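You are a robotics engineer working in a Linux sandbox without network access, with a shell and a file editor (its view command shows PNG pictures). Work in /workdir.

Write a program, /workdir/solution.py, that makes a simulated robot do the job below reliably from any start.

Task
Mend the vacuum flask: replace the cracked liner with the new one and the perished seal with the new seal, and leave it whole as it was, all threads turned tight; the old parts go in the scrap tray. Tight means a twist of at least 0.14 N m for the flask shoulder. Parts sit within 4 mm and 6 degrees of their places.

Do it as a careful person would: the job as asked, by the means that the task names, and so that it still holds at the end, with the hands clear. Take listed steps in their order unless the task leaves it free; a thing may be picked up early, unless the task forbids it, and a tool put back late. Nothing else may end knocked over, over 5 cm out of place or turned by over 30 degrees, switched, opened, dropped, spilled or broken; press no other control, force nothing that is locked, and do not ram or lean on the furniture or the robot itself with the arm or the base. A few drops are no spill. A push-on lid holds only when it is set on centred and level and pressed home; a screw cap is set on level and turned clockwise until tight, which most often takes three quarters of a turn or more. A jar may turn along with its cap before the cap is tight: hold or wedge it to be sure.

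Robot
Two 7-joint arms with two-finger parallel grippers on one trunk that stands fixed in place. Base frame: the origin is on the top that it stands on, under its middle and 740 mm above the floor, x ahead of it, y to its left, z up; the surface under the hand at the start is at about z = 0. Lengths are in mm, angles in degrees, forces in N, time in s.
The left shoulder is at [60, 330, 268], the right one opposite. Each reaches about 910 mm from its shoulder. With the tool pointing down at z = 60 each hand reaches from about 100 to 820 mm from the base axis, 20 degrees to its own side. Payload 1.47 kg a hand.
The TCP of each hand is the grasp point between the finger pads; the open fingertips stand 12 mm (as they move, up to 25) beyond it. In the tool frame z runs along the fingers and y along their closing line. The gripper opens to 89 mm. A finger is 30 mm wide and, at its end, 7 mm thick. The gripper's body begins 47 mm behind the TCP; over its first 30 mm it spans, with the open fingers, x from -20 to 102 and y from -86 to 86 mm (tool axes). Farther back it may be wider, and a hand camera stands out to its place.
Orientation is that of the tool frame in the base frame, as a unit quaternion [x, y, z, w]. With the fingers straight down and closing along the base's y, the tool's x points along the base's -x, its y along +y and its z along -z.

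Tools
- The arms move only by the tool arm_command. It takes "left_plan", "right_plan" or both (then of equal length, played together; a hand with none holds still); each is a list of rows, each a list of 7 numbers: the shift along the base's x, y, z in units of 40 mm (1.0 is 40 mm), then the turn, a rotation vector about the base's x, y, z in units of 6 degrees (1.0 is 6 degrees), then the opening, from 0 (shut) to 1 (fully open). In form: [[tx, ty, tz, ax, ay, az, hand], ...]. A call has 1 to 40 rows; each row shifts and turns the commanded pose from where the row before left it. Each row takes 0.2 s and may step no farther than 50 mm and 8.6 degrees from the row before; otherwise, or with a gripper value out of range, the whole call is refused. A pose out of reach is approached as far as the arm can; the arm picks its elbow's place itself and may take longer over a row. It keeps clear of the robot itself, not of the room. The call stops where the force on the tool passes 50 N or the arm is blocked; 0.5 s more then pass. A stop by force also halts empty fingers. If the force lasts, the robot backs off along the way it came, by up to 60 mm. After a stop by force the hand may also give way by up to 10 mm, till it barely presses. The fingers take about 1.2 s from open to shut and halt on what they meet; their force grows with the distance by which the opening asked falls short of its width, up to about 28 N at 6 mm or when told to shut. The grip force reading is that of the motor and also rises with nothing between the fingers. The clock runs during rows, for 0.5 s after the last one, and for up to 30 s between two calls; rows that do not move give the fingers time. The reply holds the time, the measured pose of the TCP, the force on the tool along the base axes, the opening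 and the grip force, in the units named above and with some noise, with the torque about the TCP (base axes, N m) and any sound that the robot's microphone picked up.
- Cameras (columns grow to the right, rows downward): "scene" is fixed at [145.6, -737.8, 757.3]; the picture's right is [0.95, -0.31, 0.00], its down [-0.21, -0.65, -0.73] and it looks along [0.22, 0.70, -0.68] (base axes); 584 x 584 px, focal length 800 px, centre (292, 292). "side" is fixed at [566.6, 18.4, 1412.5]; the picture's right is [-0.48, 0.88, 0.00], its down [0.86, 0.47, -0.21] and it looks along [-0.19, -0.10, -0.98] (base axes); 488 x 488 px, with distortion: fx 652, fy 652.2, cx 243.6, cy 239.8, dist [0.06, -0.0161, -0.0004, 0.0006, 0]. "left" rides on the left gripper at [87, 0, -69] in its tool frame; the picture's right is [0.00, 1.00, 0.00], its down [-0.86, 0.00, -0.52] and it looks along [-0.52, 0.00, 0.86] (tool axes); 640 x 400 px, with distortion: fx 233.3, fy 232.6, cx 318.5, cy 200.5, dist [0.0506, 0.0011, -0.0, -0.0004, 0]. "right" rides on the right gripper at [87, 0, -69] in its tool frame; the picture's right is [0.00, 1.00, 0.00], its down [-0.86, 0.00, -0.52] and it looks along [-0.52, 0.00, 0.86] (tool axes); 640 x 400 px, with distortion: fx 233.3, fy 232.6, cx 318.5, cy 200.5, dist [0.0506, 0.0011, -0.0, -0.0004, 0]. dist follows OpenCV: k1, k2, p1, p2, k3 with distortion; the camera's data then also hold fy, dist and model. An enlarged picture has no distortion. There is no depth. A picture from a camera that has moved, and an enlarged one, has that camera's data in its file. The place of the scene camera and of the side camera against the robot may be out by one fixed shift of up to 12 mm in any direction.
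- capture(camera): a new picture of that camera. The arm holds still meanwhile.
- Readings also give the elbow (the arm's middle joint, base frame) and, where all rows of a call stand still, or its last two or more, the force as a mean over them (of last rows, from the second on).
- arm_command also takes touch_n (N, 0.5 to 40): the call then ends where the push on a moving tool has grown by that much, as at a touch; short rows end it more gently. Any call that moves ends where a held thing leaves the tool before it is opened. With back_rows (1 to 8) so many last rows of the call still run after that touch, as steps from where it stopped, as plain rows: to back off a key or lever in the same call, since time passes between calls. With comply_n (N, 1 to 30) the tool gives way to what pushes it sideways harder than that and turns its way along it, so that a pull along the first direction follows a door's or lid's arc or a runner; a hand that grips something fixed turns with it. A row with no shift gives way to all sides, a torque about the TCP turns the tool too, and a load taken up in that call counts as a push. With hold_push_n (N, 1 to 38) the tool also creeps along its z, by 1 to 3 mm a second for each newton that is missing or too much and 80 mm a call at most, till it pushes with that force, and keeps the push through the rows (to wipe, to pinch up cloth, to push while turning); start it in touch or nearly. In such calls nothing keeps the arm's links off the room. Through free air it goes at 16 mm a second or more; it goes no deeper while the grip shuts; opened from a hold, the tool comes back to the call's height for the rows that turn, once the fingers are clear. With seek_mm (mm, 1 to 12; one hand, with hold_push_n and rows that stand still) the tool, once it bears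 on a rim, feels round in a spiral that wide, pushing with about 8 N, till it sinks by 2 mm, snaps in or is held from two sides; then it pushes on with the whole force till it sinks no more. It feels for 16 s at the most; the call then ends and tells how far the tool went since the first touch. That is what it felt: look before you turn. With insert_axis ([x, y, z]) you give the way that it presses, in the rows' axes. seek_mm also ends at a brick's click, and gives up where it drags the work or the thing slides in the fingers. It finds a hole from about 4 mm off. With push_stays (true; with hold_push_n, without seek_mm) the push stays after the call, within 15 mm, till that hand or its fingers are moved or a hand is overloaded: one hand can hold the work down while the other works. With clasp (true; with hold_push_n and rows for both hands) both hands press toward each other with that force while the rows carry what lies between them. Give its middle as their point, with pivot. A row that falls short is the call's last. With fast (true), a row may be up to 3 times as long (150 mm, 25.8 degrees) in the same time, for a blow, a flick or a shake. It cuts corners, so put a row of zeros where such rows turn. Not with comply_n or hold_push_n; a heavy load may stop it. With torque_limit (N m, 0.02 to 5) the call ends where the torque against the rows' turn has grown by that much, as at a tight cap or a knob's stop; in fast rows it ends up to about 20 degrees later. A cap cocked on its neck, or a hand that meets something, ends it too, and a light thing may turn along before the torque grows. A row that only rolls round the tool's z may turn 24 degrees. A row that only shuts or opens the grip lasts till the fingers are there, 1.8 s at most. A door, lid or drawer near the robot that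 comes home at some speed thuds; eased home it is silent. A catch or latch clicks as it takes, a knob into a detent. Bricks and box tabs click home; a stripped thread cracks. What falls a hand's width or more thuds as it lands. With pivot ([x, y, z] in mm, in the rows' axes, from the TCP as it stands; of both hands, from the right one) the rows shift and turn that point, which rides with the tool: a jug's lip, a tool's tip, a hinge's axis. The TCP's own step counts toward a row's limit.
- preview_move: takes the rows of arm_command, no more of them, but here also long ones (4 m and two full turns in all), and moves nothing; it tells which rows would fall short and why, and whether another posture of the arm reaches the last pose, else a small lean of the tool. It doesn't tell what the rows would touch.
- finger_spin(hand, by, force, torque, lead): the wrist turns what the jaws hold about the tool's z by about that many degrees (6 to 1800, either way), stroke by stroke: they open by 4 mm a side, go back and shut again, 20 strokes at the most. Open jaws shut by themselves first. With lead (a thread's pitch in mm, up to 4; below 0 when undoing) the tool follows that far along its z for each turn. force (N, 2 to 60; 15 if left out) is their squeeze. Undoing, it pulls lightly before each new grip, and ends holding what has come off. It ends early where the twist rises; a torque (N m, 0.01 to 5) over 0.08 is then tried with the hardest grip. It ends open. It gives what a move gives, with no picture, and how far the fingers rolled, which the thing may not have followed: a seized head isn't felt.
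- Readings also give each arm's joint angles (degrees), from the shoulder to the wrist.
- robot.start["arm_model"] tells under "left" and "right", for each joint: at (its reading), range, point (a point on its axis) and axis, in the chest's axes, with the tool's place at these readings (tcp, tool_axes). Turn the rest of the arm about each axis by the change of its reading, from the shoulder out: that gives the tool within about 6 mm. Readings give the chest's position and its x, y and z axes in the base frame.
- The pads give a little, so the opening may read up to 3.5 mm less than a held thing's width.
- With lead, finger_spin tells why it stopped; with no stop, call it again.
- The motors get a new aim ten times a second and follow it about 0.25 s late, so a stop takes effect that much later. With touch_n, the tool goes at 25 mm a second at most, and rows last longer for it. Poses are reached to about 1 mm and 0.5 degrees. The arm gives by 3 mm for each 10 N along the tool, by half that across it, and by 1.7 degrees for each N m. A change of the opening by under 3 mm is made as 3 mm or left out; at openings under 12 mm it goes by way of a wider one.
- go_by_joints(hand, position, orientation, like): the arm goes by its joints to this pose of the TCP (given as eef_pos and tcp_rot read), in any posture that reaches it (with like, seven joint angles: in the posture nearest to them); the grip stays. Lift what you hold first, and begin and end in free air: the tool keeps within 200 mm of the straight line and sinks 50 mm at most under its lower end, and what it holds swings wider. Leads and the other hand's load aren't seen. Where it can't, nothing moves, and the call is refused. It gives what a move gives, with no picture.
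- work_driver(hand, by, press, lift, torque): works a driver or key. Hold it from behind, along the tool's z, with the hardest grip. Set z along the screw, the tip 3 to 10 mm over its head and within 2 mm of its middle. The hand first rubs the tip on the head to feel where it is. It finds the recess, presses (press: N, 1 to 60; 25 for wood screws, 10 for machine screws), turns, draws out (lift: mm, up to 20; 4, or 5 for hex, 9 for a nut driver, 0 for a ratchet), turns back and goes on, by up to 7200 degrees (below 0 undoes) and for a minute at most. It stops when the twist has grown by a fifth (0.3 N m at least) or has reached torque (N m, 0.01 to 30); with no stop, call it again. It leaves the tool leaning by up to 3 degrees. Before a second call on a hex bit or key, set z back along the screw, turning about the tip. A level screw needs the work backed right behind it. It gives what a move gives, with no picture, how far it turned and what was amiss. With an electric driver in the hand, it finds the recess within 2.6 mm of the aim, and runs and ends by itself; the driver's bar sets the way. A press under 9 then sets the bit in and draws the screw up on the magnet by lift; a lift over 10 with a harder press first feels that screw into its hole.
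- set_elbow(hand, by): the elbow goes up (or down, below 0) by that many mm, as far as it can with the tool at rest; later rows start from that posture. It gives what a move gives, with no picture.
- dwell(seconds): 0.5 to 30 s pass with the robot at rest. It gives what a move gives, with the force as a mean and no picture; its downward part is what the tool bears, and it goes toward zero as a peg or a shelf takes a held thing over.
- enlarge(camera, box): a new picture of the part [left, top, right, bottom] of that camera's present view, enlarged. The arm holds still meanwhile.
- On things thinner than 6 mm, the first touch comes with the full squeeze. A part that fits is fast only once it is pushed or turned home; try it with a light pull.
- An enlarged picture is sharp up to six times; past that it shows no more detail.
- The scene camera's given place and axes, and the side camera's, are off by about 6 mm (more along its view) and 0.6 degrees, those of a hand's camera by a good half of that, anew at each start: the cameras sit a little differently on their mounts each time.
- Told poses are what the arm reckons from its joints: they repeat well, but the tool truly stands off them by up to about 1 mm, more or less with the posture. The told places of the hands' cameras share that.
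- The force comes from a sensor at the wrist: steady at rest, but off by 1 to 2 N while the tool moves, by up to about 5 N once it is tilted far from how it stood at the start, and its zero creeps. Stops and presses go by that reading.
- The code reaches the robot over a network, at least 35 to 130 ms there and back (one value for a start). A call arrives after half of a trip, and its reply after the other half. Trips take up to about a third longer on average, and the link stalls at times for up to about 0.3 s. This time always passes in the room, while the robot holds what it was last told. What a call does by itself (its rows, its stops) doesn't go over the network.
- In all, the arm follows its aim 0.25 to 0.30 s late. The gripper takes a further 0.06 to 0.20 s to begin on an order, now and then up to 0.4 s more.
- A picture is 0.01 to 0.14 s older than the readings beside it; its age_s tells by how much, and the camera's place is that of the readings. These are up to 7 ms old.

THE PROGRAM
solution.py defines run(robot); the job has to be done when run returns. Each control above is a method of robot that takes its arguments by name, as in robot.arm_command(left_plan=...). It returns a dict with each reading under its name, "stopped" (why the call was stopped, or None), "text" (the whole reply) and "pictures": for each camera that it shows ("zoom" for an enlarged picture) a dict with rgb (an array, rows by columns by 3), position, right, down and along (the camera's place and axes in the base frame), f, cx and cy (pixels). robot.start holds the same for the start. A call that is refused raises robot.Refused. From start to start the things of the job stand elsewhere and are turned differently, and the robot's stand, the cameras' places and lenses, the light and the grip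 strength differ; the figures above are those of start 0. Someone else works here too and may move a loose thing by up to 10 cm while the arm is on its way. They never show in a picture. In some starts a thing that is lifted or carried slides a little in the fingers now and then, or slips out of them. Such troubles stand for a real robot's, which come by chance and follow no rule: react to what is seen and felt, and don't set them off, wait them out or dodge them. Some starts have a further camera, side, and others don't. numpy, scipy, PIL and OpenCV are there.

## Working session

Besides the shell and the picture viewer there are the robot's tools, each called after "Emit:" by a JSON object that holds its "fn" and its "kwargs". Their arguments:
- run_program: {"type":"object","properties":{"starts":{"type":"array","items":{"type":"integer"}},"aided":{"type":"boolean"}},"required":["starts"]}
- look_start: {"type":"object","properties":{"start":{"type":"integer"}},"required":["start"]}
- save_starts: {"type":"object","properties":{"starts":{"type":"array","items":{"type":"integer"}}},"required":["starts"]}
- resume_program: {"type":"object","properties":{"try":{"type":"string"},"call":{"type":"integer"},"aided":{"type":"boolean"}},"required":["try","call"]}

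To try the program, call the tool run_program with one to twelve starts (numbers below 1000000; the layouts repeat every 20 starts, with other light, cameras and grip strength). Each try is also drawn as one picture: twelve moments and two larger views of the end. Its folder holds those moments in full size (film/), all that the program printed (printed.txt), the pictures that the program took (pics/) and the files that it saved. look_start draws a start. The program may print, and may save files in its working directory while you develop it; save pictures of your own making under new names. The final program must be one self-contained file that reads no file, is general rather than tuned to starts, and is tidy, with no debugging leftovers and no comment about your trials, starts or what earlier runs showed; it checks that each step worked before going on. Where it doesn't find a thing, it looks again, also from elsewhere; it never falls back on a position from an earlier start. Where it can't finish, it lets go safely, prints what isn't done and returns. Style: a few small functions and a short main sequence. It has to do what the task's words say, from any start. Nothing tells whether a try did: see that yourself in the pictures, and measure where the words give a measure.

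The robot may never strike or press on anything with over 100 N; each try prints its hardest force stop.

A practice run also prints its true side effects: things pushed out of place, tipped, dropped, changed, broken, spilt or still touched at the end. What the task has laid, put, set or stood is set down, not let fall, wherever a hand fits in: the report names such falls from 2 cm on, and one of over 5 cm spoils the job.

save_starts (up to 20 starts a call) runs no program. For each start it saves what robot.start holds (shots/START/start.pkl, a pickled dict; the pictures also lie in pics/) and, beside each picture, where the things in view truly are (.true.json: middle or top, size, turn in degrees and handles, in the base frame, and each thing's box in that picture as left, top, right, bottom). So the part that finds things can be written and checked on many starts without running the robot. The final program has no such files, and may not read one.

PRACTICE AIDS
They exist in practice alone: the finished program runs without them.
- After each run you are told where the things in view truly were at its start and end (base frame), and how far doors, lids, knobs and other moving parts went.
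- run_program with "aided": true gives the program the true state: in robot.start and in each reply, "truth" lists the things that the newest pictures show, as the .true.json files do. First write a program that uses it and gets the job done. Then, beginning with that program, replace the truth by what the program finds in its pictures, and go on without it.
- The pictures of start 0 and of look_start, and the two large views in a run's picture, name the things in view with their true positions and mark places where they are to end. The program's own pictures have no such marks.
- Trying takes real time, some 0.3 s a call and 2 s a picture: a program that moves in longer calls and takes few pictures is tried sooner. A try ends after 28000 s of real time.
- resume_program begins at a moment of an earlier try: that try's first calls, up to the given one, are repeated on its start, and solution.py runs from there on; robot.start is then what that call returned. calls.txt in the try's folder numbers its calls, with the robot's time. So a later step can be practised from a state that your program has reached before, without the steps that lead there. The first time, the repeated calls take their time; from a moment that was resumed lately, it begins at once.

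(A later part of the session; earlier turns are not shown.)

```bash
cd /workdir; cat dev/p1_arm.py dev/p3_job.py
```

```text
class Arm:
    """One arm with its fingers down. Roll is the hand's heading against its line from the shoulder."""

    def __init__(self, robot, side):
        self.robot, self.side = robot, side
        self.base = np.array(robot.start["arm_model"][side]["point"][0][:2])
        self.home = self.base + [280.0, -130.0 * np.sign(self.base[1])]
        self.opening = OPEN
        self.read(robot.start)
        self.resync()
        self.camera = Camera(robot, side, self.pos, self.rot)

    def read(self, reply):
        def get(name):
            return reply[f"{self.side}_{name}"]
        self.pos = np.array(get("eef_pos"), float)
        self.rot = Rotation.from_quat(get("tcp_rot"))
        self.push = reply.get(f"{self.side}_mean force", get("force"))[2]
        self.twist = get("moment")[2]
        self.width, self.squeeze = get("width"), get("grip_force")

    def bearing(self, xy):
        return np.degrees(np.arctan2(xy[1] - self.base[1], xy[0] - self.base[0]))

    @property
    def heading(self):
        return self.bearing(self.aim) + self.roll

    def resync(self):
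        """Takes the measured pose for the commanded one, as the robot does after a stop."""
        x, y, _ = self.rot.apply([1, 0, 0])
        heading = np.degrees(np.arctan2(y, x))
        self.aim, self.roll = self.pos.copy(), wrap(heading - self.bearing(self.pos))
        self.righting = (fingers_down(heading) * self.rot.inv()).as_rotvec(degrees=True)

    def reaches(self, xy, z):
        """Whether the hand gets there with its fingers down, neither cramped nor stretched nor at the other arm."""
        nearest, farthest = (76.0 + np.sqrt(max(span**2 - (z - 21.0) ** 2, 75.0**2)) for span in (150.0, 630.0))
        return nearest <= distance(xy, self.base) <= farthest and distance(xy, self.base * [1, -1]) > 200

    def row(self, shift=(0, 0, 0), turn=(0, 0, 0)):
        return [*np.divide(shift, 40.0), *np.divide(turn, 6.0), min(self.opening / OPEN, 1.0)]

    def play(self, rows, **options):
        """Runs the rows; returns why they were stopped, or None."""
        for first in range(0, len(rows), 40):
            reply = self.robot.arm_command(**{f"{self.side}_plan": rows[first:first + 40]}, **options)
            self.read(reply)
            if reply["stopped"]:
                return reply["stopped"]
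        return None

    def grip(self, opening):
        """Opens or shuts the fingers and waits till they are at rest."""
        self.opening = opening
        for _ in range(4):
            before = self.width
            self.play([self.row()] * 3)
            if abs(self.width - before) < 1.0 or self.squeeze > 15 or abs(self.width - opening) < 1.0:
                return

    def tilt(self, turn):
        count = int(np.linalg.norm(turn) / 6) + 1
        return [self.row(turn=turn / count)] * count if turn.any() else []

    def go(self, xy=None, z=None, roll=None, step=40.0):
        """A straight move through free air; the heading stays unless a roll is given."""
        goal = np.r_[self.aim[:2] if xy is None else xy, self.aim[2] if z is None else z]
        swept = self.bearing(goal) - self.bearing(self.aim)
        roll = self.roll - swept if roll is None else roll
        shift, turn = goal - (self.aim + self.pos) / 2, roll + swept - self.roll
        count = int(max(np.linalg.norm(shift) / step, abs(turn) / (8.4 if shift.any() else 23.0))) + 1
        rows = self.tilt(self.righting) + [self.row(shift / count, (0, 0, turn / count))] * count
        stopped = self.play(rows + [self.row()])
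        if not stopped and distance(self.pos, goal) > 2.0:
            stopped = self.play([self.row()] * 4)
        self.aim, self.roll, self.righting = goal, roll, np.zeros(3)
        if stopped or distance(self.pos, goal) > 5.0:
            self.resync()
            raise Setback(f"the {self.side} hand was held up on its way ({stopped})")

    def centre(self, xy):
        """Corrects the place till the reading is within a fraction of a millimetre."""
        for _ in range(8):
            if distance(self.pos[:2], xy) > 0.35:
                self.go(xy)

    def lower(self, z, touch=3.0, step=5.0):
        """Goes straight down to z; returns True if it touched something on the way."""
        count = int(abs(z - self.aim[2]) / step) + 1
        rows = [self.row((0, 0, (z - self.aim[2]) / count))] * count
        stopped = self.play(rows + [self.row()], touch_n=touch)
        self.aim[2] = self.pos[2] if stopped else z
        return bool(stopped)

    def lift(self, by, step=10.0):
        """Goes straight up, also past a stop for a slipping load, and rests for a steady force reading."""
        z = self.aim[2] + by
        for _ in range(3):
            count = int(abs(z - self.aim[2]) / step) + 1
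            if not self.play([self.row((0, 0, (z - self.aim[2]) / count))] * count + [self.row()] * 3):
                self.aim[2] = z
                return
            self.resync()

    def turn_pressing(self, by, push, step=20.0, **options):
        """Turns (counter-clockwise from above) while pressing down; returns why it stopped."""
        count = int(abs(by) / step) + 1
        rows = [self.row()] * 4 + [self.row(turn=(0, 0, by / count))] * count
        stopped = self.play(rows, hold_push_n=push, **options)
        self.roll += by
        if stopped:
            self.resync()
        return stopped

    def ease(self):
        """Stops pressing down."""
        self.play([self.row()] * 8, hold_push_n=1)
        self.aim[2] = self.pos[2]

    def swing(self, position, rot, joints):
        """Goes by the joints (given as for the right arm) to a pose in free air."""
        mirror = -1.0 if self.side == "left" else 1.0
        self.read(self.robot.go_by_joints(
            hand=self.side, position=[float(v) for v in position], orientation=list(rot.as_quat()),
            like=list(np.multiply(joints, [mirror, 1, mirror, 1, mirror, 1, mirror]))))
        self.aim, self.roll, self.righting = np.array(position, float), 0.0, np.zeros(3)

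    def swing_home(self):
        """Brings the hand to its home with the elbow straight above the line from the shoulder."""
        self.swing([*self.home, HOME_Z], fingers_down(self.bearing(self.home)), [25, -29, 0, 112, 0, 97, 0])

    def park(self):
        """Stands the arm up over its own foot, out of the other arm's way."""
        rot = fingers_down(0.0) * Rotation.from_euler("y", 40.0, degrees=True)
        self.swing([*(self.base + [360.0, 0.0]), 740.0], rot, [0, -12, 0, 52, 0, 100, 0])


def at(field, xy):
    """The values of a field over GRID at these points."""
    cell = np.clip(np.rint((xy - GRID[0, 0]) / CELL).astype(int), 0, np.array(field.shape[::-1]) - 1)
    return field[cell[..., 1], cell[..., 0]]


class Bench:
    """What stands where, and how the working arm finds, takes and puts down a part."""

    def __init__(self, robot, parts):
        self.right, self.left = Arm(robot, "right"), Arm(robot, "left")
        self.arm, self.parts, self.held = self.right, parts, None
        self.tray, self.tray_angle = None, 0.0
        self.clutter = np.zeros(GRID.shape[:2], bool)

    def standing(self):
        return [part for part in self.parts if part.xy is not None and part is not self.held]

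    # Room for the hand

    def taken(self, z, margin=0.0):
        """The cells of GRID where the robot, a part or the tray stands higher than z."""
        discs = [((0, 0), 45), (self.arm.base, 75), (self.arm.base * [1, -1], 115)]
        discs += [(part.xy, part.radius) for part in self.standing() if part.top > z]
        taken = np.any([distance(GRID, xy) < radius + margin for xy, radius in discs], axis=0)
        if z < 35:
            taken |= np.max(abs((GRID - self.tray) @ frame(self.tray_angle).T) - TRAY, axis=-1) < margin
        return taken

    def room(self, z):
        """For each cell of GRID, the distance to the nearest thing that stands higher than z."""
        return ndimage.distance_transform_edt(~(self.taken(z) | self.clutter & (z < 260))) * CELL

    def stance(self, xy, z, offset=(0, 0), toward=None):
        """A place and roll with room for the hand and its point at offset over xy, heading toward if it can."""
        arm, room, options = self.arm, self.room(z + 40), []
        for heading in range(0, 360, 10):
            tcp = xy - offset @ frame(heading)
            roll = wrap(heading - arm.bearing(tcp))
            if abs(roll) <= MAX_ROLL - 10 and arm.reaches(tcp, z):
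                gap = at(room, tcp + HAND_OUTLINE @ frame(heading)).min()
                turn = abs(roll if toward is None else wrap(heading - toward))
                options.append((3 * min(gap, 30) + min(gap, 50) - 0.1 * turn, tcp, roll))
        if not options:
            raise Setback(f"the {arm.side} arm does not reach {np.round(xy)}")
        return max(options, key=lambda option: option[0])[1:]

    def free_rolls(self, xy):
        """The ends of the widest range through which the hand can roll over xy."""
        rolls = np.arange(-MAX_ROLL, MAX_ROLL + 1, 5)
        gaps = at(self.room(CLEAR_Z), xy + 100 * unit(self.arm.bearing(xy) + rolls))
        runs, _ = ndimage.label(gaps > 40)
        return rolls[runs == np.argmax(np.bincount(runs)[1:]) + 1][[0, -1]]

    def parking_spot(self, near):
        """A bare spot, not far from near, with room all round for the hand."""
        outward = GRID - self.arm.base
        far = distance(GRID, self.arm.base) + 1e-6
        wrist = at(self.room(170), GRID - 110 * outward / far[..., None])
        score = np.minimum(self.room(0), 115) + np.minimum(wrist, 60) - 0.1 * distance(GRID, near)
        score[(far < 280) | (far > 560) | (distance(GRID, self.arm.base * [1, -1]) < 300)] = -np.inf
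        return peak(score, GRID)[0]

    # Moving

    def use_arm_for(self, *places):
        """Makes the arm that reaches these places (the first above all) the working one."""
        arm = max((self.right, self.left), key=lambda arm: [arm.reaches(xy, 330) for xy in places])
        self.travel(self.arm.home, HOME_Z, 0)
        if arm is not self.arm:
            self.arm.park()
            self.arm = arm
        arm.swing_home()

    def clear_height(self, xy):
        """The height at which fingers and load pass over all that stands between here and xy."""
        if self.held is None:
            return CLEAR_Z
        way = np.linspace(self.arm.aim[:2], xy, 30)
        tops = [part.top for part in self.standing()
                if distance(way, part.xy).min() < part.radius + self.held.radius + 25]
        return max(CLEAR_Z, max(tops, default=0) + self.held.hang + 15)

    def travel(self, xy, z, roll):
        """Straight up, across and straight down."""
        arm, high = self.arm, self.clear_height(xy)
        if arm.aim[2] < high:
            arm.go(z=high, step=25)
        arm.go(xy, max(z, high), roll, step=40)
        if z < high:
            arm.go(z=z, step=30)

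    # Finding

    def look_round(self, xy):
        """Two wide pictures of a place, from high up on opposite sides."""
        arm, pictures = self.arm, []
        bearing, out = arm.bearing(xy), np.clip(distance(xy, arm.base), 280, 500)
        for roll in (90, -90) if arm.roll > 0 else (-90, 90):
            tcp, roll = self.stance(arm.base + out * unit(bearing), HOME_Z, (-60, 0), bearing + roll)
            self.travel(tcp, HOME_Z, roll)
            pictures.append(arm.camera.wide())
        return pictures

    def search(self, part, pictures):
        """Finds the part roughly, either at the height at which it last stood or on the table."""
        grid, found = patch([350, -50], 480, 2.0), []
        elsewhere = [other.xy for other in self.standing() if other not in self.stack(part)]
        free = np.all([distance(grid, xy) > 35 for xy in elsewhere], axis=0)
        for foot in {part.foot, part.foot if part.xy is None or part.foot < 5 else 0}:
            scores = [ndimage.maximum_filter(likeness(picture, replace(part, foot=foot), grid), 5) for picture in pictures]
            found.append((*peak(ndimage.uniform_filter(np.sum(np.square(scores), axis=0), 3) * free, grid), foot))
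        xy, score, foot = max(found, key=lambda place: place[1])
        if score < 0.2:
            raise Setback(f"the {part.name} was not found")
        if foot == part.foot:
            self.move(part, xy)
        part.xy, part.foot = xy, foot

    def stack(self, part):
        """The part and those that stand on or under it."""
        return [part] if part.xy is None else [other for other in self.standing() if distance(other.xy, part.xy) < 15]

    def move(self, part, xy):
        for other in self.stack(part):
            other.xy = xy

    def sight(self, part, toward):
        """Looks straight down on the place where the part should be."""
        camera = self.arm.camera
        z = max(self.clear_height(part.xy), part.top + max(170, 7 * max(part.rings)) - camera.above)
        tcp, roll = self.stance(part.xy, z, [camera.ahead, 0] - camera.error[:2], toward)
        self.travel(tcp, z, roll)
        return camera.sight(part)

    def locate(self, part):
        """Measures the part's axis till two looks from different headings agree; searches if it has gone."""
        arm, last = self.arm, None
        for _ in range(7):
            sighting = self.sight(part, arm.heading + 180 if last else arm.bearing(part.xy) + 80 * np.sign(arm.roll + 1))
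            if sighting is None:
                self.search(part, self.look_round(part.xy))
            elif last is None:
                self.move(part, arm.camera.place(sighting))
            else:
                arm.camera.learn(last, sighting)
                first, second = arm.camera.place(last), arm.camera.place(sighting)
                settled = distance(first, second) < 1.5 and distance(second, part.xy) < 4
                self.move(part, (first + second) / 2 if settled else second)
                if settled:
                    return
            last = sighting
        raise Setback(f"the {part.name} could not be measured")

    def locate_tray(self, pictures):
        self.tray, angle = find_tray(pictures)
        self.tray_angle += wrap(2 * (angle - self.tray_angle)) / 2

    # Handling

    def straddle(self, part, z):
        """Brings the open fingers down to z on both sides of the part, if it is still there."""
        arm = self.arm
        self.locate(part)
        arm.opening = part.width + 22
        xy, roll = self.stance(part.xy, z)
        self.travel(xy, part.top + 30, roll)
        grid = patch(part.xy, max(part.rings) + 25, 1.0)
        near = distance(grid, part.xy) < 12
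        if peak(likeness(arm.camera.wide(), part, grid) * near, grid)[1] < 0.15:
            raise Setback(f"the {part.name} has been moved")
        if arm.lower(z):
            raise Setback(f"the fingers met something at the {part.name}")

    def holds(self, part):
        return abs(self.arm.width - part.squeezed) < 6 and self.arm.squeeze > 8

    def take(self, part):
        self.straddle(part, part.foot + part.hang)
        self.grasp(part)

    def grasp(self, part):
        self.arm.grip(0)
        self.held = part
        self.check_hold()
        self.arm.lift(15, step=5)
        self.check_hold()

    def check_hold(self):
        if not self.holds(self.held):
            name, self.held = self.held.name, None
            raise Setback(f"the {name} is not in the hand")

    def set_down(self, xy, foot, rim, roll=None, slack=10.0):
        """Lowers the held part at xy, slowly from the height rim on, till it rests with its underside at foot."""
        arm, part = self.arm, self.held
        z = foot + part.hang
        self.travel(xy, rim + part.hang + 15, self.stance(xy, z)[1] if roll is None else roll)
        self.check_hold()
        touched = arm.lower(z + 8, 2.5) or arm.lower(z - 8, part.touch, step=2)
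        if not touched or arm.pos[2] > z + slack:
            raise Setback(f"the {part.name} did not go into its place")
        self.check_hold()

    def let_go(self, foot):
        arm, part = self.arm, self.held
        part.xy, part.foot, self.held = arm.aim[:2].copy(), foot, None
        arm.grip(part.width + 16)
        arm.go(z=max(part.top + 45, arm.aim[2]), step=20)

    def confirm(self, part):
        """Looks whether the part stands where it was put."""
        sighting = self.sight(part, self.arm.heading)
        if sighting is None or distance(self.arm.camera.place(sighting), part.xy) > 12:
            raise Setback(f"the {part.name} is not where it was put")

    def set_aside(self):
        self.set_down(self.parking_spot(self.parts[0].xy), 0, 0)
        self.let_go(0)

    def free_hand(self):
        """Puts down what the hand still holds and takes it clear of everything."""
        arm = self.arm
        arm.play([arm.row()])
        if self.held and self.holds(self.held):
            self.set_aside()
        self.held = None
        arm.grip(min(max(arm.opening, arm.width + 16), OPEN))
        arm.go(z=max(arm.aim[2], CLEAR_Z), step=25)

    def press(self, part):
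        """Presses on the part's top with the fingertips, and checks that it is as low as it should be."""
        arm = self.arm
        arm.grip(28)
        arm.lower(part.top + TIP - 5, touch=5, step=2)
        over = arm.pos[2] - TIP - part.top
        print('   PRESS', part.name, round(over, 1), arm.push)
        arm.go(z=arm.aim[2] + 20)
        if abs(over) > 3.5:
            raise Setback(f"the {part.name} is not home")


class Job(Bench):
    """The steps of the mending. Each can begin again from wherever a setback has left its part."""

    def __init__(self, robot):
        self.body = Part("flask body", 135, 75, (42, 45), ("green", 42, 45), foot=0)
        self.cover = Part("flask cover", 72, 30, (30,), ("green", 0, 26), foot=171, width=59, squeezed=58, hang=47)
        self.shoulder = Part("flask shoulder", 113, 47, (19,), ("blue", 19, 23), foot=123, width=51, squeezed=51, hang=75)
        liner = dict(height=185, radius=39, rings=(14, 17.5), tint=("grey", 0, 12), width=36, squeezed=36, hang=179)
        seal = dict(height=12, radius=22, rings=(14, 22), width=44, squeezed=21, hang=25, touch=1.5)
        self.old_liner, self.new_liner = Part("cracked liner", foot=10, **liner), Part("new liner", foot=4, **liner)
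        self.old_seal = Part("perished seal", foot=186, tint=("brown", 15, 21), **seal)
        self.new_seal = Part("new seal", foot=0, tint=("red", 15, 21), **seal)
        self.flask = [self.body, self.old_liner, self.old_seal, self.shoulder, self.cover]
        super().__init__(robot, self.flask + [self.new_liner, self.new_seal])

    def find_the_parts(self):
        self.left.park()
        self.right.swing_home()
        for part in self.parts:
            part.xy = None
        jitter = np.random.default_rng().uniform(-40, 40, 2) if self.tray is not None else 0
        pictures = self.look_round(np.add([350, -230], jitter)) + self.look_round(np.add([330, 70], jitter))
        self.locate_tray(pictures)
        for part in (self.cover, self.new_liner, self.new_seal):
            self.search(part, pictures)
        for part in self.flask:
            part.xy = self.cover.xy
        self.clutter = ndimage.binary_opening(~bare_table(pictures) & ~self.taken(0, 20), np.ones((9, 9)))

    def take_the_cover_off(self):
        self.use_arm_for(self.cover.xy)
        self.take(self.cover)
        self.set_aside()
        self.confirm(self.cover)

    def regrip(self, z, roll):
        self.arm.grip(self.shoulder.width + 12)
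        self.arm.go(z=z)
        self.arm.go(roll=roll)
        self.arm.grip(0)

    def unscrew_the_shoulder(self):
        """Pressing down keeps the body from turning along; the weight on a short lift tells when it is off."""
        shoulder, turned = self.shoulder, 0.0
        if shoulder.foot == 0:
            return
        self.use_arm_for(shoulder.xy)
        arm, z = self.arm, shoulder.foot + shoulder.hang
        self.straddle(shoulder, z)
        empty, (first, last) = arm.push, self.free_rolls(shoulder.xy)
        while turned < 1500:
            self.regrip(z + min(turned * PITCH / 360, 7), first)
            if not self.holds(shoulder):
                raise Setback("the flask shoulder is not in the hand")
            if turned == 0:
                arm.turn_pressing(16, 28, step=4)
            stopped = arm.turn_pressing(last - arm.roll, 16, step=16, torque_limit=0.08)
            turned += arm.roll - first
            arm.ease()
            if stopped or turned > 700:
                arm.lift(8, step=4)
                print('   UNSCREW', turned, stopped, arm.push - empty)
                if arm.push > empty - 2.4:
                    self.grasp(shoulder)
                    self.set_aside()
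                    return self.confirm(shoulder)
                arm.lower(arm.aim[2] - 12, touch=4.5, step=3)
        raise Setback("the flask shoulder does not come off")

    def pull_off(self, seal):
        """A light pinch slides the seal up onto the liner's lip. Squeezed any lower, it clamps the liner."""
        arm = self.arm
        self.straddle(seal, LIP - 6)
        empty = arm.push
        for pinch in (42.0, 41.6, 42.3, 41.2):
            for opening in (pinch, pinch, pinch, 38):
                arm.grip(opening)
                arm.lift(8.4, step=3)
                print('   PULL', opening, arm.pos[2], arm.width, arm.squeeze, round(arm.push - empty, 1))
                if arm.push < empty - 1.3:
                    arm.lower(LIP - 10)
                    break
            else:
                if arm.width < 39.5 and arm.squeeze < 5:
                    return self.grasp(seal)
            arm.grip(60)
            arm.lower(LIP - 6)
        raise Setback(f"the {seal.name} does not come off")

    def scrap(self, part, along):
        self.use_arm_for(part.xy, self.tray + along * unit(self.tray_angle))
        if part is self.old_seal and part.foot > 100:
            self.pull_off(part)
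        else:
            self.take(part)
        self.locate_tray(self.look_round(self.tray))
        self.set_down(self.tray + along * unit(self.tray_angle), 4, 35)
        self.let_go(4)
        self.confirm(part)

    def scrap_the_seal(self):
        self.scrap(self.old_seal, 45)

    def scrap_the_liner(self):
        self.scrap(self.old_liner, -45)

    def fit_the_liner(self):
        self.use_arm_for(self.new_liner.xy, self.body.xy)
        self.take(self.new_liner)
        self.locate(self.body)
        self.set_down(self.body.xy, 10, self.body.top)
        self.let_go(10)
        self.confirm(self.new_liner)

    def fetch(self, seal):
        """With the fingers leaning in, brings a seal that lies too near the arm's foot out to a better place."""
        arm = self.arm
        bearing = arm.bearing(seal.xy)
        lean = np.clip(np.arcsin((235 - distance(seal.xy, arm.base)) / 247), 0.0, 0.5)
        xy, z = seal.xy + 19 * np.sin(lean) * unit(bearing), 25.5 * np.cos(lean) + 15 * np.sin(lean)
        spot, arm.opening = self.parking_spot(self.body.xy), 75
        self.travel(arm.base + 240 * unit(bearing), CLEAR_Z, 0)
        arm.play(arm.tilt(np.r_[np.degrees(lean) * unit(bearing + 90), 0]))
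        try:
            arm.go(xy)
            arm.go(z=z + 30, step=25)
            arm.lower(z)
            self.grasp(seal)
            self.travel(spot, z + 15, 0)
            arm.lower(z - 2, seal.touch, step=2)
            self.let_go(0)
        finally:
            arm.go(arm.base + max(distance(arm.aim[:2], arm.base), 160) * unit(arm.bearing(arm.aim)), CLEAR_Z, step=25)
            arm.go(arm.base + 280 * unit(arm.bearing(arm.aim)))
            arm.resync()

    def fit_the_seal(self):
        seal, liner = self.new_seal, self.new_liner
        self.use_arm_for(seal.xy, liner.xy)
        if seal.foot > 100:
            self.pull_off(seal)
            self.set_aside()
        if distance(seal.xy, self.arm.base) < 230:
            self.search(seal, self.look_round(seal.xy))
            self.fetch(seal)
        self.take(seal)
        self.locate(liner)
        self.set_down(liner.xy, liner.top, liner.top)
        self.arm.grip(41.5)
        self.let_go(liner.top - 9)
        self.press(seal)
        self.confirm(seal)

    def screw_the_shoulder_on(self):
        shoulder, turned = self.shoulder, 0.0
        self.unscrew_the_shoulder()
        self.use_arm_for(shoulder.xy, self.body.xy)
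        arm = self.arm
        self.take(shoulder)
        self.locate(self.new_seal)
        last, first = self.free_rolls(self.body.xy)
        self.set_down(self.body.xy, 129, self.new_seal.top, first, slack=30)
        shoulder.xy, shoulder.foot, self.held = self.body.xy, 123, None
        while True:
            stopped = arm.turn_pressing(last - first, 16, step=12, torque_limit=0.08)
            turned += first - arm.roll
            print('   SCREW', turned, arm.pos, arm.twist, stopped)
            if stopped or turned > 1400:
                break
            arm.ease()
            self.regrip(arm.aim[2], first)
        if arm.roll - last < 40:
            arm.ease()
            self.regrip(arm.aim[2], first)
        for _ in range(20):
            arm.turn_pressing(-2, 28, step=1.5)
            arm.play([arm.row()] * 3)
            twist = arm.twist
            print('   TIGHT', arm.roll, arm.twist, arm.push)
            if twist > TIGHT:
                break
        arm.ease()
        self.held = shoulder
        self.let_go(123)
        if twist < 0.15:
            raise Setback("the flask shoulder is not tight")
        self.press(shoulder)

    def put_the_cover_on(self):
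        self.use_arm_for(self.cover.xy, self.shoulder.xy)
        self.take(self.cover)
        self.locate(self.shoulder)
        self.set_down(self.shoulder.xy, 171, self.shoulder.top)
        self.let_go(171)
        self.press(self.cover)
        self.confirm(self.cover)


def attempt(job, step, troubles):
    """Tries a step, each time from a free hand, till it works; returns the last setback if it never does."""
    setback = None
    for _ in range(TRIES):
        try:
            if setback:
                job.free_hand()
            return step()
        except troubles as trouble:
            setback = trouble
            print('!! setback', step.__name__, trouble)
    return setback


def run(robot):
    job, troubles = Job(robot), (Setback, robot.Refused)
    steps = [job.find_the_parts, job.take_the_cover_off, job.unscrew_the_shoulder, job.scrap_the_seal,
             job.scrap_the_liner, job.fit_the_liner, job.fit_the_seal, job.screw_the_shoulder_on, job.put_the_cover_on]
    for number, step in enumerate(steps):
        print('STEP', step.__name__)
        setback = attempt(job, step, troubles)
        if setback:
            left = ", ".join(step.__name__.replace("_", " ") for step in steps[number:])
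            print(f"Not done: {left}. Reason: {setback}.")
            break
    attempt(job, job.free_hand, troubles)
```

```bash
cd /workdir; cat dev/dbg.py dev/elib.py dev/e8.py dev/data.py dev/k.sh dev/mont.py dev/t10.py dev/t7.py; ls runs | tail -30; ls runs/033_start7 | head; cat runs/033_start7/log.txt | head -50
```

```text
import pickle as _pk, time as _time
_run = run
_out = open('log.txt', 'w'); _print = print
def print(*a):
    if a and str(a[0]).startswith(('Not done', '!!', '>>')): _print(*a)
    _print(*a, file=_out, flush=True)
import sys as _sys
def _where():
    f = _sys._getframe(2); names = []; part = ''
    while f:
        if f.f_code.co_name in ('locate', 'confirm', 'straddle', 'look_round', 'find_the_parts', 'scrap', 'fetch'): names.append(f.f_code.co_name)
        if not part and 'part' in f.f_locals and hasattr(f.f_locals['part'], 'name'): part = f.f_locals['part'].name
        f = f.f_back
    return (names[0] if names else '') + ':' + part
_peak = peak; _last = [None]; _spy = [None]
def peak(score, grid):
    r = _peak(score, grid); _last[0] = r
    who = _sys._getframe(1).f_code.co_name
    if who in ('sight', 'straddle', 'search', 'parking_spot'): print('   PEAK', who, r[0], round(float(r[1]), 2))
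    return r
def _true(part):
    t = _spy[0].T.get(part.name)
    if t is None: return None
    return np.array(t['centre'][:2]) - (25.3 * unit(t['yaw']) if part.name == 'flask body' else 0)
if 'Bench' in globals():
    _locate = Bench.locate; _ft = find_tray
    def locate_(self, part):
        _locate(self, part); t = _true(part)
        print('   LOCATED', part.name, np.round(part.xy, 2).tolist(), 'err', None if t is None else part.xy - t, 'cam', np.round(self.arm.camera.error, 2).tolist())
    Bench.locate = locate_
    _sight = Camera.sight
    def sight_(self, part):
        r = _sight(self, part)
        if r: print('   SIGHT', part.name, np.round(self.place(r), 2).tolist())
        return r
    Camera.sight = sight_
    def find_tray(p):
        r = _ft(p); print('   TRAY', r, round(float(_last[0][1]), 2), _spy[0].tray); return r
class _Spy:
    def __init__(s, robot):
        s._r = robot; s.start = dict(robot.start); s.start.setdefault('arm_model', {'left': {'point': [[60., 330., 0]]}, 'right': {'point': [[60., -330., 0]]}}); s.Refused = robot.Refused; s.T = {}; s.tray = None; s.now = set(); s.tag = ''; s.log = []; s.n = 0; s.t0 = _time.time()
        s._truth(robot.start); s.last = robot.start; _spy[0] = s
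        s.start['pictures'] = dict(s.start.get('pictures') or {})
        for h in ('left', 'right'):
            if h not in s.start['pictures'] and h + '_tcp_rot' in s.start:
                R = Rotation.from_quat(s.start[h + '_tcp_rot'])
                s.start['pictures'][h] = dict(position=s.start[h + '_eef_pos'] + R.apply([87, 0, -69]), down=R.apply([-.8554, 0, -.5179]), along=R.apply([-.5179, 0, .8554]), f=233.3, cx=318.5, cy=200.5)
    def _truth(s, r):
        ts = [t for t in r.get('truth') or [] if 'centre' in t]
        for t in r.get('truth') or []:
            if t['name'] == 'scrap tray' and 'top' in t:
                if s.tray != t['top']: print('      T tray', t['top'], t['yaw'])
                s.tray = t['top']
        s.now = {t['name'] for t in ts}
        for t in ts:
            o = s.T.get(t['name'])
            if o is None or max(abs(a - b) for a, b in zip(o['centre'], t['centre'])) > 1.5 or abs(o['tilt'] - t['tilt']) > 1 or abs(wrap(o['yaw'] - t['yaw'])) > 2:
                print('      T', t['name'], t['centre'], 'yaw', t['yaw'], 'tilt', t['tilt'], t['foot_top_z'])
            s.T[t['name']] = t
    def __getattr__(s, name):
        f = getattr(s._r, name)
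        def g(**k):
            try:
                r = f(**k)
            except s.Refused as e:
                print('REFUSED', name, e); raise
            s.n += 1
            h = k.get('hand') or k.get('camera') or ('left' if 'left_plan' in k else 'right')
            if h not in ('left', 'right'): h = 'right'
            opts = {a: b for a, b in k.items() if not a.endswith('_plan') and a not in ('hand', 'camera', 'orientation', 'like', 'position')}
            rows = k.get(h + '_plan')
            if r.get('pictures'):
                p = list(r['pictures'].values())[0]
                s.tag = _where()
                s.log.append(dict(n=s.n, tag=s.tag, kind=name, side=h, pos=s.last[h + '_eef_pos'], rot=s.last[h + '_tcp_rot'], width=s.last[h + '_width'],
                                  pic={a: b for a, b in p.items() if a != 'rgb'}, truth=r.get('truth')))
                print(f"{s.n:4d} {h[0]} {name} {s.tag}")
                s._truth(r)
            elif h + '_eef_pos' in r:
                s.last = r
                x = Rotation.from_quat(r[h + '_tcp_rot']).apply([1, 0, 0])
                print(f"{s.n:4d} {r['clock']:6.1f} {h[0]} {len(rows) if rows else name} {opts or ''} p={r[h + '_eef_pos']} h={np.degrees(np.arctan2(x[1], x[0])):.0f} F={r.get(h + '_mean force', r[h + '_force'])} M={r[h + '_moment']} w={r[h + '_width']} g={r[h + '_grip_force']} j={[round(v) for v in r[h + '_joint angles']]}" + (' STOP ' + r['stopped'][:110] if r['stopped'] else ''))
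            extra = [l for l in r['text'].split('\n') if l.strip() and not l.startswith(('left_', 'right_', 'chest', 'clock', 'left joints', 'right joints', 'stopped in', 'head pan'))]
            if extra and not r.get('pictures'): print('      NOTE', extra)
            return r
        return g
def run(robot):
    np.set_printoptions(precision=1, suppress=True, linewidth=160)
    spy = _Spy(robot)
    try:
        _run(spy)
    except BaseException:
        import traceback; print('!!', traceback.format_exc()[-500:])
    finally:
        _pk.dump(spy.log, open('log.pkl', 'wb'))
        print('FINAL', {n: (t['centre'], t['yaw'], t['tilt']) for n, t in spy.T.items()})
        print('REAL', round(_time.time() - spy.t0))


def proj(p, X):
    r = np.array(X, float) - p['position']; d = r @ p['along']
    return p['cx'] + p['f'] * (r @ p['right']) / d, p['cy'] + p['f'] * (r @ p['down']) / d
_scene = [None]
def peek(robot, arm, name, tag='', own=True, scene=True, at=None):
    if scene:
        if _scene[0] is None: _scene[0] = robot.capture(camera='scene')['pictures']['scene']
        u, v = proj(_scene[0], at if at is not None else np.r_[arm.pos[:2], 198])
        robot.enlarge(camera='scene', box=[int(u - 45), int(v - 35), int(u + 45), int(v + 35)])
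    if own: robot.enlarge(camera=arm.side, box=[246, 215, 390, 340])
    t = robot.T.get(name)
    print('>>', tag, 'z', arm.pos[2], 'w', arm.width, 'g', arm.squeeze, 'Fz', arm.push, t and (t['centre'], t['tilt'], t['foot_top_z']))
def tr(robot, arm, name):
    robot.enlarge(camera=arm.side, box=[246, 215, 390, 340]); t = robot.T.get(name)
    return f"{t['centre'][:2]} t{t['tilt']} {t['foot_top_z']}"
def rise(arm, z, step=3):
    for _ in range(4):
        if arm.aim[2] < z - 0.7: arm.lift(z - arm.aim[2], step=step)
def st(arm): return f"w{arm.width} g{arm.squeeze} F{arm.push:.1f}"
def settle(arm, xy, tol=0.25):
    for i in range(6):
        e = xy - arm.pos[:2]
        if np.linalg.norm(e) < tol: break
        arm.play([arm.row((*e, 0))] + [arm.row()] * 2); arm.aim[:2] += e
    return i
def raise_ring(robot, arm, N, xy, pinches=(42.0, 41.6, 42.3, 41.2, 41.9, 41.5)):
    out = ''
    for pinch in pinches:
        arm.grip(58); arm.go(xy); arm.lower(189)
        arm.grip(pinch); f0 = arm.push; out += f' [{st(arm)}'
        rise(arm, 215)
        if arm.push > f0 - 1.3: arm.grip(38)
        out += f' > {st(arm)}'
        if arm.width < 39.5 and arm.push > f0 - 1.3:
            rise(arm, 222.3); out += f' > {st(arm)}'
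            if arm.width < 39.5 and arm.push > f0 - 1.3 and arm.squeeze < 5: return True, out + ']'
        out += f' {tr(robot, arm, N)}]'
        if arm.push < f0 - 1.3: arm.lower(185, touch=3)
    return False, out
def seated(s): return ' t0 [186' in s or ' t1 [186' in s or ' t1 [185' in s
def nudge(robot, arm, N, c, turns=(90, 0, 45, -45), w=44):
    out = ''; r0 = arm.roll
    for turn in turns:
        arm.grip(64); arm.go(c); arm.go(z=205); arm.go(roll=r0 + turn)
        arm.grip(w); a = st(arm); arm.grip(64); s = tr(robot, arm, N); out += f' [{turn} {a} {s}]'
        if seated(s): break
    arm.go(roll=r0)
    return seated(s), out
def job_from_truth(robot, side):
    job = Job(robot); job.arm = getattr(job, side); arm = job.arm; arm.opening = arm.width
    for c in ('scene', side): robot.capture(camera=c)
    for p in job.parts:
        t = robot.T.get(p.name)
        if t: p.xy = _true(p); p.foot = t['foot_top_z'][0]
    if 'cork stopper' in robot.T: job.shoulder.foot = robot.T['cork stopper']['foot_top_z'][1] - 113
    if robot.tray: job.tray = np.array(robot.tray[:2], float)
    return job
def pull2(robot, job, seal, liner):
    arm = job.arm; N = seal.name; out = ''
    for pinch in (42.0, 41.6, 42.3, 41.2, 41.9):
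        sg = job.sight(seal, arm.heading); xy = arm.camera.place(sg); d = xy - liner.xy; ang = np.degrees(np.arctan2(d[1], d[0]))
        roll = min((wrap(ang + t - arm.bearing(liner.xy)) for t in (0, 180)), key=abs)
        arm.opening = 66; job.travel(xy, 235, roll); arm.lower(189); f0 = arm.push
        for o in (pinch, pinch, pinch, 38):
            if o != arm.opening: arm.grip(o)
            arm.lift(8.4, step=3)
            if arm.push < f0 - 1.3: arm.lower(185); out += 'L'; break
        else:
            if arm.width < 39.5 and arm.squeeze < 5:
                job.grasp(seal); return out
            out += 'S'
        arm.grip(64); arm.go(z=245)
    raise Setback('no ' + out)


OFFS = [(0, 0), (0, -1.2), (0, -2.5), (0, 1), (1, -1.2), (-1, -1.2), (1.5, 0), (-1.5, -2), (2, -1)]
def run(robot):
    job = job_from_truth(robot, 'right'); arm = job.arm; seal, liner = job.new_seal, job.new_liner; N = seal.name
    rng = np.random.default_rng(1)
    job.use_arm_for(seal.xy, liner.xy)
    for off in OFFS:
        try: job.straddle(seal, 25)
        except Setback as e: print('>>', e); job.straddle(seal, 25)
        a0 = (seal.xy - arm.pos[:2]) @ unit(arm.heading)
        job.grasp(seal); robot.enlarge(camera=arm.side, box=[246, 190, 390, 315])
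        job.locate(liner)
        roll = job.stance(liner.xy, 220)[1]; F = frame(arm.bearing(liner.xy) + roll)
        job.set_down(liner.xy - a0 * F[0] + off @ F, liner.top, liner.top, roll)
        arm.grip(40); got = F @ (arm.pos[:2] - liner.xy) + [a0, 0]; S = [tr(robot, arm, N)]
        hit = arm.lower(199, touch=5, step=3) and arm.lower(199, touch=5, step=3); S.append(tr(robot, arm, N) + f' {st(arm)}' + ' HIT' * hit)
        arm.grip(45); S.append(tr(robot, arm, N))
        arm.play([arm.row((*(k * F[1]), 0)) for k in (1, 1, 0, -1, -1, -1, -1, 0, 1, 1)])
        S.append(tr(robot, arm, N))
        arm.grip(60); s = tr(robot, arm, N)
        job.let_go(186); rec = ''
        for k in range(2):
            if seated(s): break
            sg = job.sight(seal, arm.heading)
            if sg is None: rec += ' unseen'; break
            d = arm.camera.place(sg) - liner.xy; ang = np.degrees(np.arctan2(d[1], d[0])); rec += f' [shift {np.linalg.norm(d):.1f} ang {ang:.0f}'
            roll = min((wrap(ang + t - arm.bearing(liner.xy)) for t in (90, -90)), key=abs)
            arm.opening = 66; job.travel(liner.xy - 1.5 * unit(ang), 235, roll); arm.lower(200); arm.grip(44); rec += ' ' + st(arm); arm.grip(60)
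            s = tr(robot, arm, N); rec += f' {s}]'; arm.go(z=240)
        print('>>', np.round(liner.xy, 1), robot.T['new liner']['centre'][:2], got, '=>', ' > '.join(x.split('] ', 1)[1].replace('.0', '') for x in S), rec)
        try:
            print('>>    pull', pull2(robot, job, seal, liner))
        except Setback as e:
            print('>> PULL FAILED', e, tr(robot, arm, N)); break
        job.set_down(np.array([420., -225.]) + rng.uniform(-15, 15, 2), 0, 0); job.let_go(0)
import pickle,glob,os,numpy as np,cv2
def load(run):
    L=pickle.load(open(f'{run}/log.pkl','rb'))
    fs=sorted(f for f in glob.glob(f'{run}/pics/*.png') if not os.path.basename(f).startswith('000'))
    fs=sorted(fs,key=lambda f:int(os.path.basename(f).split('_')[0]))
    assert len(L)==len(fs),(run,len(L),len(fs))
    T={}
    for l,f in zip(L,fs):
        for t in l['truth'] or []:
            if 'centre' in t: T[t['name']]=t
            if t['name']=='scrap tray' and 'top' in t: T['tray']=t
        l['T']=dict(T); l['file']=f
    return L
def pic(l):
    return dict(l['pic'],rgb=cv2.imread(l['file'])[...,::-1].copy())
def truth(l,name):
    t=l['T'][name]; xy=np.array(t['centre'][:2],float)
    if name=='flask body': xy-=25.3*np.array([np.cos(np.radians(t['yaw'])),np.sin(np.radians(t['yaw']))])
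    top=t['foot_top_z'][1]
    if name=='flask shoulder':
        t=l['T'].get('cork stopper'); top=t['foot_top_z'][1] if t else 236
    return xy,top
#!/bin/bash
# key lines of a run
grep -h "STEP\|LOCATED\|PEAK\|TRAY\|PRESS\|SCREW\|TIGHT\|PULL\|!!\|Not done\|SIGHT\|REFUSED" runs/$1/log.txt | grep -v "${2:-zzzz}" | cut -c1-${W:-150}
import sys,glob
from PIL import Image, ImageDraw
# usage: mont.py out cols height files...
out=sys.argv[1]; cols=int(sys.argv[2]); H=int(sys.argv[3]); fs=sys.argv[4:]
ims=[]
for f in fs:
    m=Image.open(f).convert('RGB'); m=m.resize((int(m.width*H/m.height),H),Image.LANCZOS)
    ImageDraw.Draw(m).text((3,3),'/'.join(f.split('/')[-3:]).replace('/pics',''),fill=(255,255,0)); ims.append(m)
rows=[ims[i:i+cols] for i in range(0,len(ims),cols)]
W=max(sum(m.width for m in r) for r in rows)
M=Image.new('RGB',(W,H*len(rows)))
for j,r in enumerate(rows):
    x=0
    for m in r: M.paste(m,(x,j*H)); x+=m.width
M.save(out)
import sys,glob; sys.path.insert(0,'dev')
from data import *
exec(open('dev/p0_head.py').read()+open('dev/p2_see.py').read())
tiles=[]
for run in ['runs/047_start7','runs/033_start11','runs/033_start7','runs/032_start0','runs/032_start5','runs/032_start13']:
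    L=load(run); k=0
    for l in L:
        if l['kind']=='enlarge' and 'new liner' in l['tag'] and 'new liner' in l['T']:
            xy,top=truth(l,'new liner'); p=pic(l)
            g=patch(xy,44,0.22); rgb,sh=rectify(p,g,top)
            im=np.ascontiguousarray(np.clip(rgb,0,255).astype(np.uint8)[::-1]); c=im.shape[0]//2
            cv2.drawMarker(im,(c,c),(0,255,255),cv2.MARKER_CROSS,12)
            cv2.putText(im,run[5:]+' '+str(l['n']),(3,14),0,.5,(255,255,0)); tiles.append(im); k+=1
            if k==2: break
n=4; tiles+= [tiles[0]*0]*(-len(tiles)%n)
cv2.imwrite('/tmp/m.png',np.vstack([np.hstack(tiles[i:i+n]) for i in range(0,len(tiles),n)])[...,::-1])
import sys,time; sys.path.insert(0,'dev'); from data import *
exec(open('dev/p0_head.py').read()+open('dev/p2_see.py').read())
np.set_printoptions(precision=2,suppress=True,linewidth=200)
P=[Part("flask cover", 72, 30, 59, 25,(29.5,),('green',0,26),171),Part("new liner", 185, 39, 36, 6,(14,17.5),('grey',0,12),4),Part("new seal", 12, 22, 44, -13,(14,22),('red',15,21),0)]
def circle(picture, part, guess, radius, win=2.0):
    for w in (win+1, win):
        radii=np.arange(radius-w,radius+w,0.1); dirs=unit(np.arange(0,360,4.))
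        rgb,shown=rectify(picture,guess+radii[:,None]*dirs[:,None],part.top)
        s=np.linalg.norm(ndimage.gaussian_filter1d(np.log(rgb+20),2.5,axis=1,order=1,mode='nearest'),axis=-1)
        ok=shown.all(1); r=radii[s.argmax(1)][ok]; A=np.c_[dirs,np.ones(len(dirs))][ok]
        wt=np.ones(len(r)); x=np.array([0,0,np.median(r)])
        for sc in (2,1,.5,.3,.2,.2):
            wt=1/(1+((r-A@x)/sc)**2); x=np.linalg.lstsq(A*wt[:,None],r*wt,rcond=None)[0]
        guess=guess+x[:2]
    return guess,x[2],np.mean(abs(r-A@x)<0.4)
def sharp(picture, part, guess, k, lo, hi, pw=2):
    radii = np.arange(min(part.rings) - lo, max(part.rings) + hi, 0.15)
    spokes = radii[:, None] * unit(np.arange(0, 360, 4.0))[:, None]
    seen = rectify(picture, guess + spokes*1.08, part.top)[1].all(axis=1)
    def blur(shift):
        r,g,b = np.log(rectify(picture, guess + shift + spokes[seen], part.top)[0] + 20).mean(axis=0).T
        slope = ndimage.gaussian_filter1d(np.array([k*(r-g),k*(b-g),g]), 1.5, axis=1, order=1, mode='nearest')
        return -np.sum(abs(slope)**pw)
    return guess + brute(blur, [(-2, 2)] * 2, Ns=9)
from scipy.optimize import brute
P[0].rings=(30,)
mode=sys.argv[1]
for s in (0,1,2,5,6,9,11,13):
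    L=load(f'runs/032_start{s}')
    A=[];y=[];tags=[]
    for k,p in enumerate(P):
        for l in L:
            if l['tag']=='nadir:'+p.name:
                q=pic(l); t=np.array(l['T'][p.name]['centre'][:2]); g=patch(t,50,.5); xy,v=peak(likeness(q,p,g),g); r=0;f=0
                if mode=='axis': xy=axis_of(q,p,xy)
                if mode=='circle': xy,r,f=circle(q,p,xy,{0:29.5,1:14,2:22}[k])
                if mode[0]=='s': xy=sharp(q,p,xy,*eval(mode[1:]))
                a=q['along'][:2]; a=-a/np.linalg.norm(a); R=np.array([[a[0],-a[1]],[a[1],a[0]]]); D=q['position'][2]-p.top
                M=np.zeros((2,10)); M[:,2*k:2*k+2]=np.eye(2); M[:,6:8]=R; M[:,8:10]=R*(D-200)/100
                A.append(M); y.append(xy-t); tags.append((k,int(D),round(r,2),round(f,2)))
    A=np.vstack(A); y=np.concatenate(y); x=np.linalg.lstsq(A,y,rcond=None)[0]; res=(y-A@x).reshape(-1,2)
    print(s,'err',x[:2],x[2:4],x[4:6],'b',x[6:8],x[8:],'rms',[round(float(np.sqrt((res[[t[0]==k for t in tags]]**2).sum(1).mean())),2) for k in range(3) if any(t[0]==k for t in tags)])
    if 'v' in sys.argv: print('   ',' '.join(f'{t}{r}' for t,r in zip(tags,res)))
032_start11
032_start13
032_start2
032_start5
032_start6
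032_start9
033_start0
033_start1
033_start10
033_start11
033_start2
033_start3
033_start4
033_start5
033_start7
033_start9
034_start2
035_start7
036_start2
037_start7
038_start7
039_start7
040_start7
041_start2
042_start7
043_start7
044_start7
045_start7
046_start7
047_start7
calls.txt
film
film.png
log.pkl
log.txt
pics
printed.txt
solution.py
      T tray [383.0, 150.0, 4.0] 90.0
      T flask body [258.0, -64.0, 68.0] yaw -69.0 tilt 0 [0.0, 135.0]
      T new liner [497.0, -381.0, 96.0] yaw -103.0 tilt 0 [4.0, 189.0]
      T new seal [424.0, -229.0, 6.0] yaw 75.0 tilt 0 [0.0, 12.0]
      T flask cover [249.0, -40.0, 207.0] yaw -69.0 tilt 0 [171.0, 243.0]
      T flask shoulder [249.0, -40.0, 166.0] yaw -69.0 tilt 0 [123.0, 209.0]
      T scrap tray [383.0, 150.0, 18.0] yaw -90.0 tilt 0 [0.0, 35.0]
      T flask leaflet [634.0, -16.0, 133.0] yaw -83.0 tilt 0 [0.0, 265.0]
STEP find_the_parts
   1    3.6 l go_by_joints  p=[420.2, 330.8, 740.1] h=0 F=[-0.2, -0.3, -0.6] M=[0.04, -0.08, 0.03] w=88.7 g=0.0 j=[4, -12, -2, 52, -2, 101, 1]
   2    7.1 r go_by_joints  p=[340.1, -200.2, 429.6] h=25 F=[-0.1, 0.1, 0.0] M=[-0.02, -0.02, 0.0] w=88.7 g=0.0 j=[25, -29, 0, 110, 0, 98, 0]
   3   10.3 r 13  p=[370.0, -287.0, 429.9] h=-70 F=[-0.2, 0.1, -0.3] M=[-0.03, -0.02, 0.0] w=88.7 g=0.0 j=[-1, -28, 6, 110, 3, 98, 75]
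   4 r capture look_round:new seal
      T liner carton [497.0, -381.0, 25.0] yaw -103.0 tilt 0 [0.0, 50.0]
   5   15.8 r 23  p=[328.2, -173.9, 429.8] h=110 F=[0.0, 0.0, 0.0] M=[0.01, 0.01, 0.0] w=88.7 g=0.0 j=[44, -29, -9, 110, -4, 98, -74]
   6 r capture look_round:new seal
   7   18.1 r 8  p=[276.8, 99.5, 430.0] h=150 F=[-0.2, -0.1, 0.5] M=[0.01, -0.03, -0.01] w=88.7 g=0.1 j=[57, 4, 6, 78, 0, 97, -86]
   8 r capture look_round:new seal
   9   23.5 r 23  p=[380.6, 40.5, 429.9] h=-30 F=[-0.1, 0.2, 0.1] M=[-0.03, -0.01, 0.01] w=88.7 g=0.1 j=[51, 7, -2, 75, 0, 98, 79]
  10 r capture look_round:new seal
   TRAY (array([385., 150.]), 175) 0.75 [383.0, 150.0, 4.0]
   PEAK search [250. -42.] 1.47
   PEAK search [ 496. -378.] 0.49
   PEAK search [ 422. -228.] 1.53
STEP take_the_cover_off
  11   26.6 r 8  p=[337.8, -200.3, 429.4] h=25 F=[-0.1, 0.3, -0.5] M=[-0.04, 0.01, 0.0] w=88.7 g=0.0 j=[49, -31, -15, 111, -8, 99, 10]
  12   28.0 r 4  p=[337.9, -200.0, 429.4] h=25 F=[0.01, 0.26, -0.12] M=[-0.03, 0.02, -0.01] w=88.7 g=0.1 j=[49, -31, -15, 111, -8, 99, 10]
  13   29.3 r go_by_joints  p=[339.8, -200.5, 429.8] h=25 F=[-0.3, 0.0, -0.1] M=[-0.01, -0.04, -0.01] w=88.7 g=0.0 j=[25, -29, 0, 110, 0, 98, 0]
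  14   33.0 r 15  p=[317.5, -97.5, 383.8] h=140 F=[0.0, -0.1, -0.1] M=[0.02, 0.0, 0.0] w=88.7 g=0.0 j=[51, -24, -7, 115, -3, 90, -95]
  15 r enlarge locate:flask cover
   PEAK sight [248.8 -40.8] 0.71
   SIGHT flask cover [246.89, -39.25]
  16   38.5 r 23  p=[180.9, 16.9, 383.0] h=-40 F=[0.0, 0.1, 0.0] M=[-0.02, 0.0, -0.01] w=88.7 g=0.1 j=[22, -27, 36, 111, 15, 91, 96]
  17 r enlarge locate:flask cover
   PEAK sight [248.7 -38.6] 0.68
   SIGHT flask cover [248.96, -40.64]
   LOCATED flask cover [247.93, -39.94] err [-1.1  0.1] cam [1.25, 0.13, 0.0, 0.0]
  18   41.9 r 13  p=[249.4, -39.7, 299.8] h=60 F=[0.0, 0.1, -0.1] M=[-0.01, 0.01, 0.01] w=80.8 g=0.0 j=[40, -27, 13, 130, 6, 76, -9]
  19   43.0 r 2  p=[249.2, -40.0, 272.8] h=60 F=[0.2, 0.2, 0.0] M=[-0.03, 0.02, 0.0] w=80.8 g=0.1 j=[40, -26, 14, 134, 6, 72, -9]
  20 r capture straddle:flask cover
   PEAK straddle [250.9 -35.9] 0.56
  21   46.4 r 13 {'touch_n': 3.0} p=[249.7, -39.8, 217.6] h=60 F=[0.0, 0.0, 0.2] M=[-0.01, 0.01, 0.0] w=80.8 g=0.1 j=[40, -24, 15, 141, 7, 62, -9]
  22   48.2 r 3  p=[249.8, -39.7, 217.9] h=60 F=[-0.12, 0.07, 0.2] M=[-0.01, -0.02, 0.01] w=58.0 g=27.0 j=[40, -24, 15, 141, 7, 62, -9]
  23   50.2 r 7  p=[249.7, -39.9, 232.7] h=60 F=[-0.08, 0.06, -0.38] M=[-0.02, -0.02, -0.01] w=58.0 g=27.0 j=[40, -25, 15, 140, 7, 65, -9]
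   PEAK parking_spot [430. -95.] 155.98
  24   51.7 r 4  p=[249.5, -39.8, 300.3] h=60 F=[0.0, 0.1, -0.3] M=[-0.03, 0.01, 0.0] w=58.0 g=27.5 j=[40, -27, 14, 130, 6, 76, -9]
  25   55.4 r 15  p=[432.1, -94.4, 299.7] h=-50 F=[-0.2, 0.1, -0.5] M=[-0.03, -0.02, 0.0] w=58.0 g=27.3 j=[15, -8, 16, 113, 2, 74, 80]
  26   56.8 r 4  p=[431.8, -94.3, 299.6] h=-50 F=[-0.16, 0.18, -0.46] M=[-0.02, -0.01, 0.0] w=58.0 g=27.2 j=[15, -8, 16, 113, 2, 74, 80]
  27   59.3 r 9  p=[431.4, -94.9, 61.4] h=-50 F=[0.0, 0.1, -0.5] M=[-0.03, 0.0, 0.0] w=58.0 g=27.7 j=[16, 11, 16, 135, -5, 35, 86]
  28   60.5 r 3 {'touch_n': 2.5} p=[432.0, -94.5, 54.1] h=-50 F=[-0.1, 0.1, -0.4] M=[-0.01, -0.01, -0.01] w=58.0 g=27.5 j=[16, 12, 16, 135, -6, 34, 87]
```

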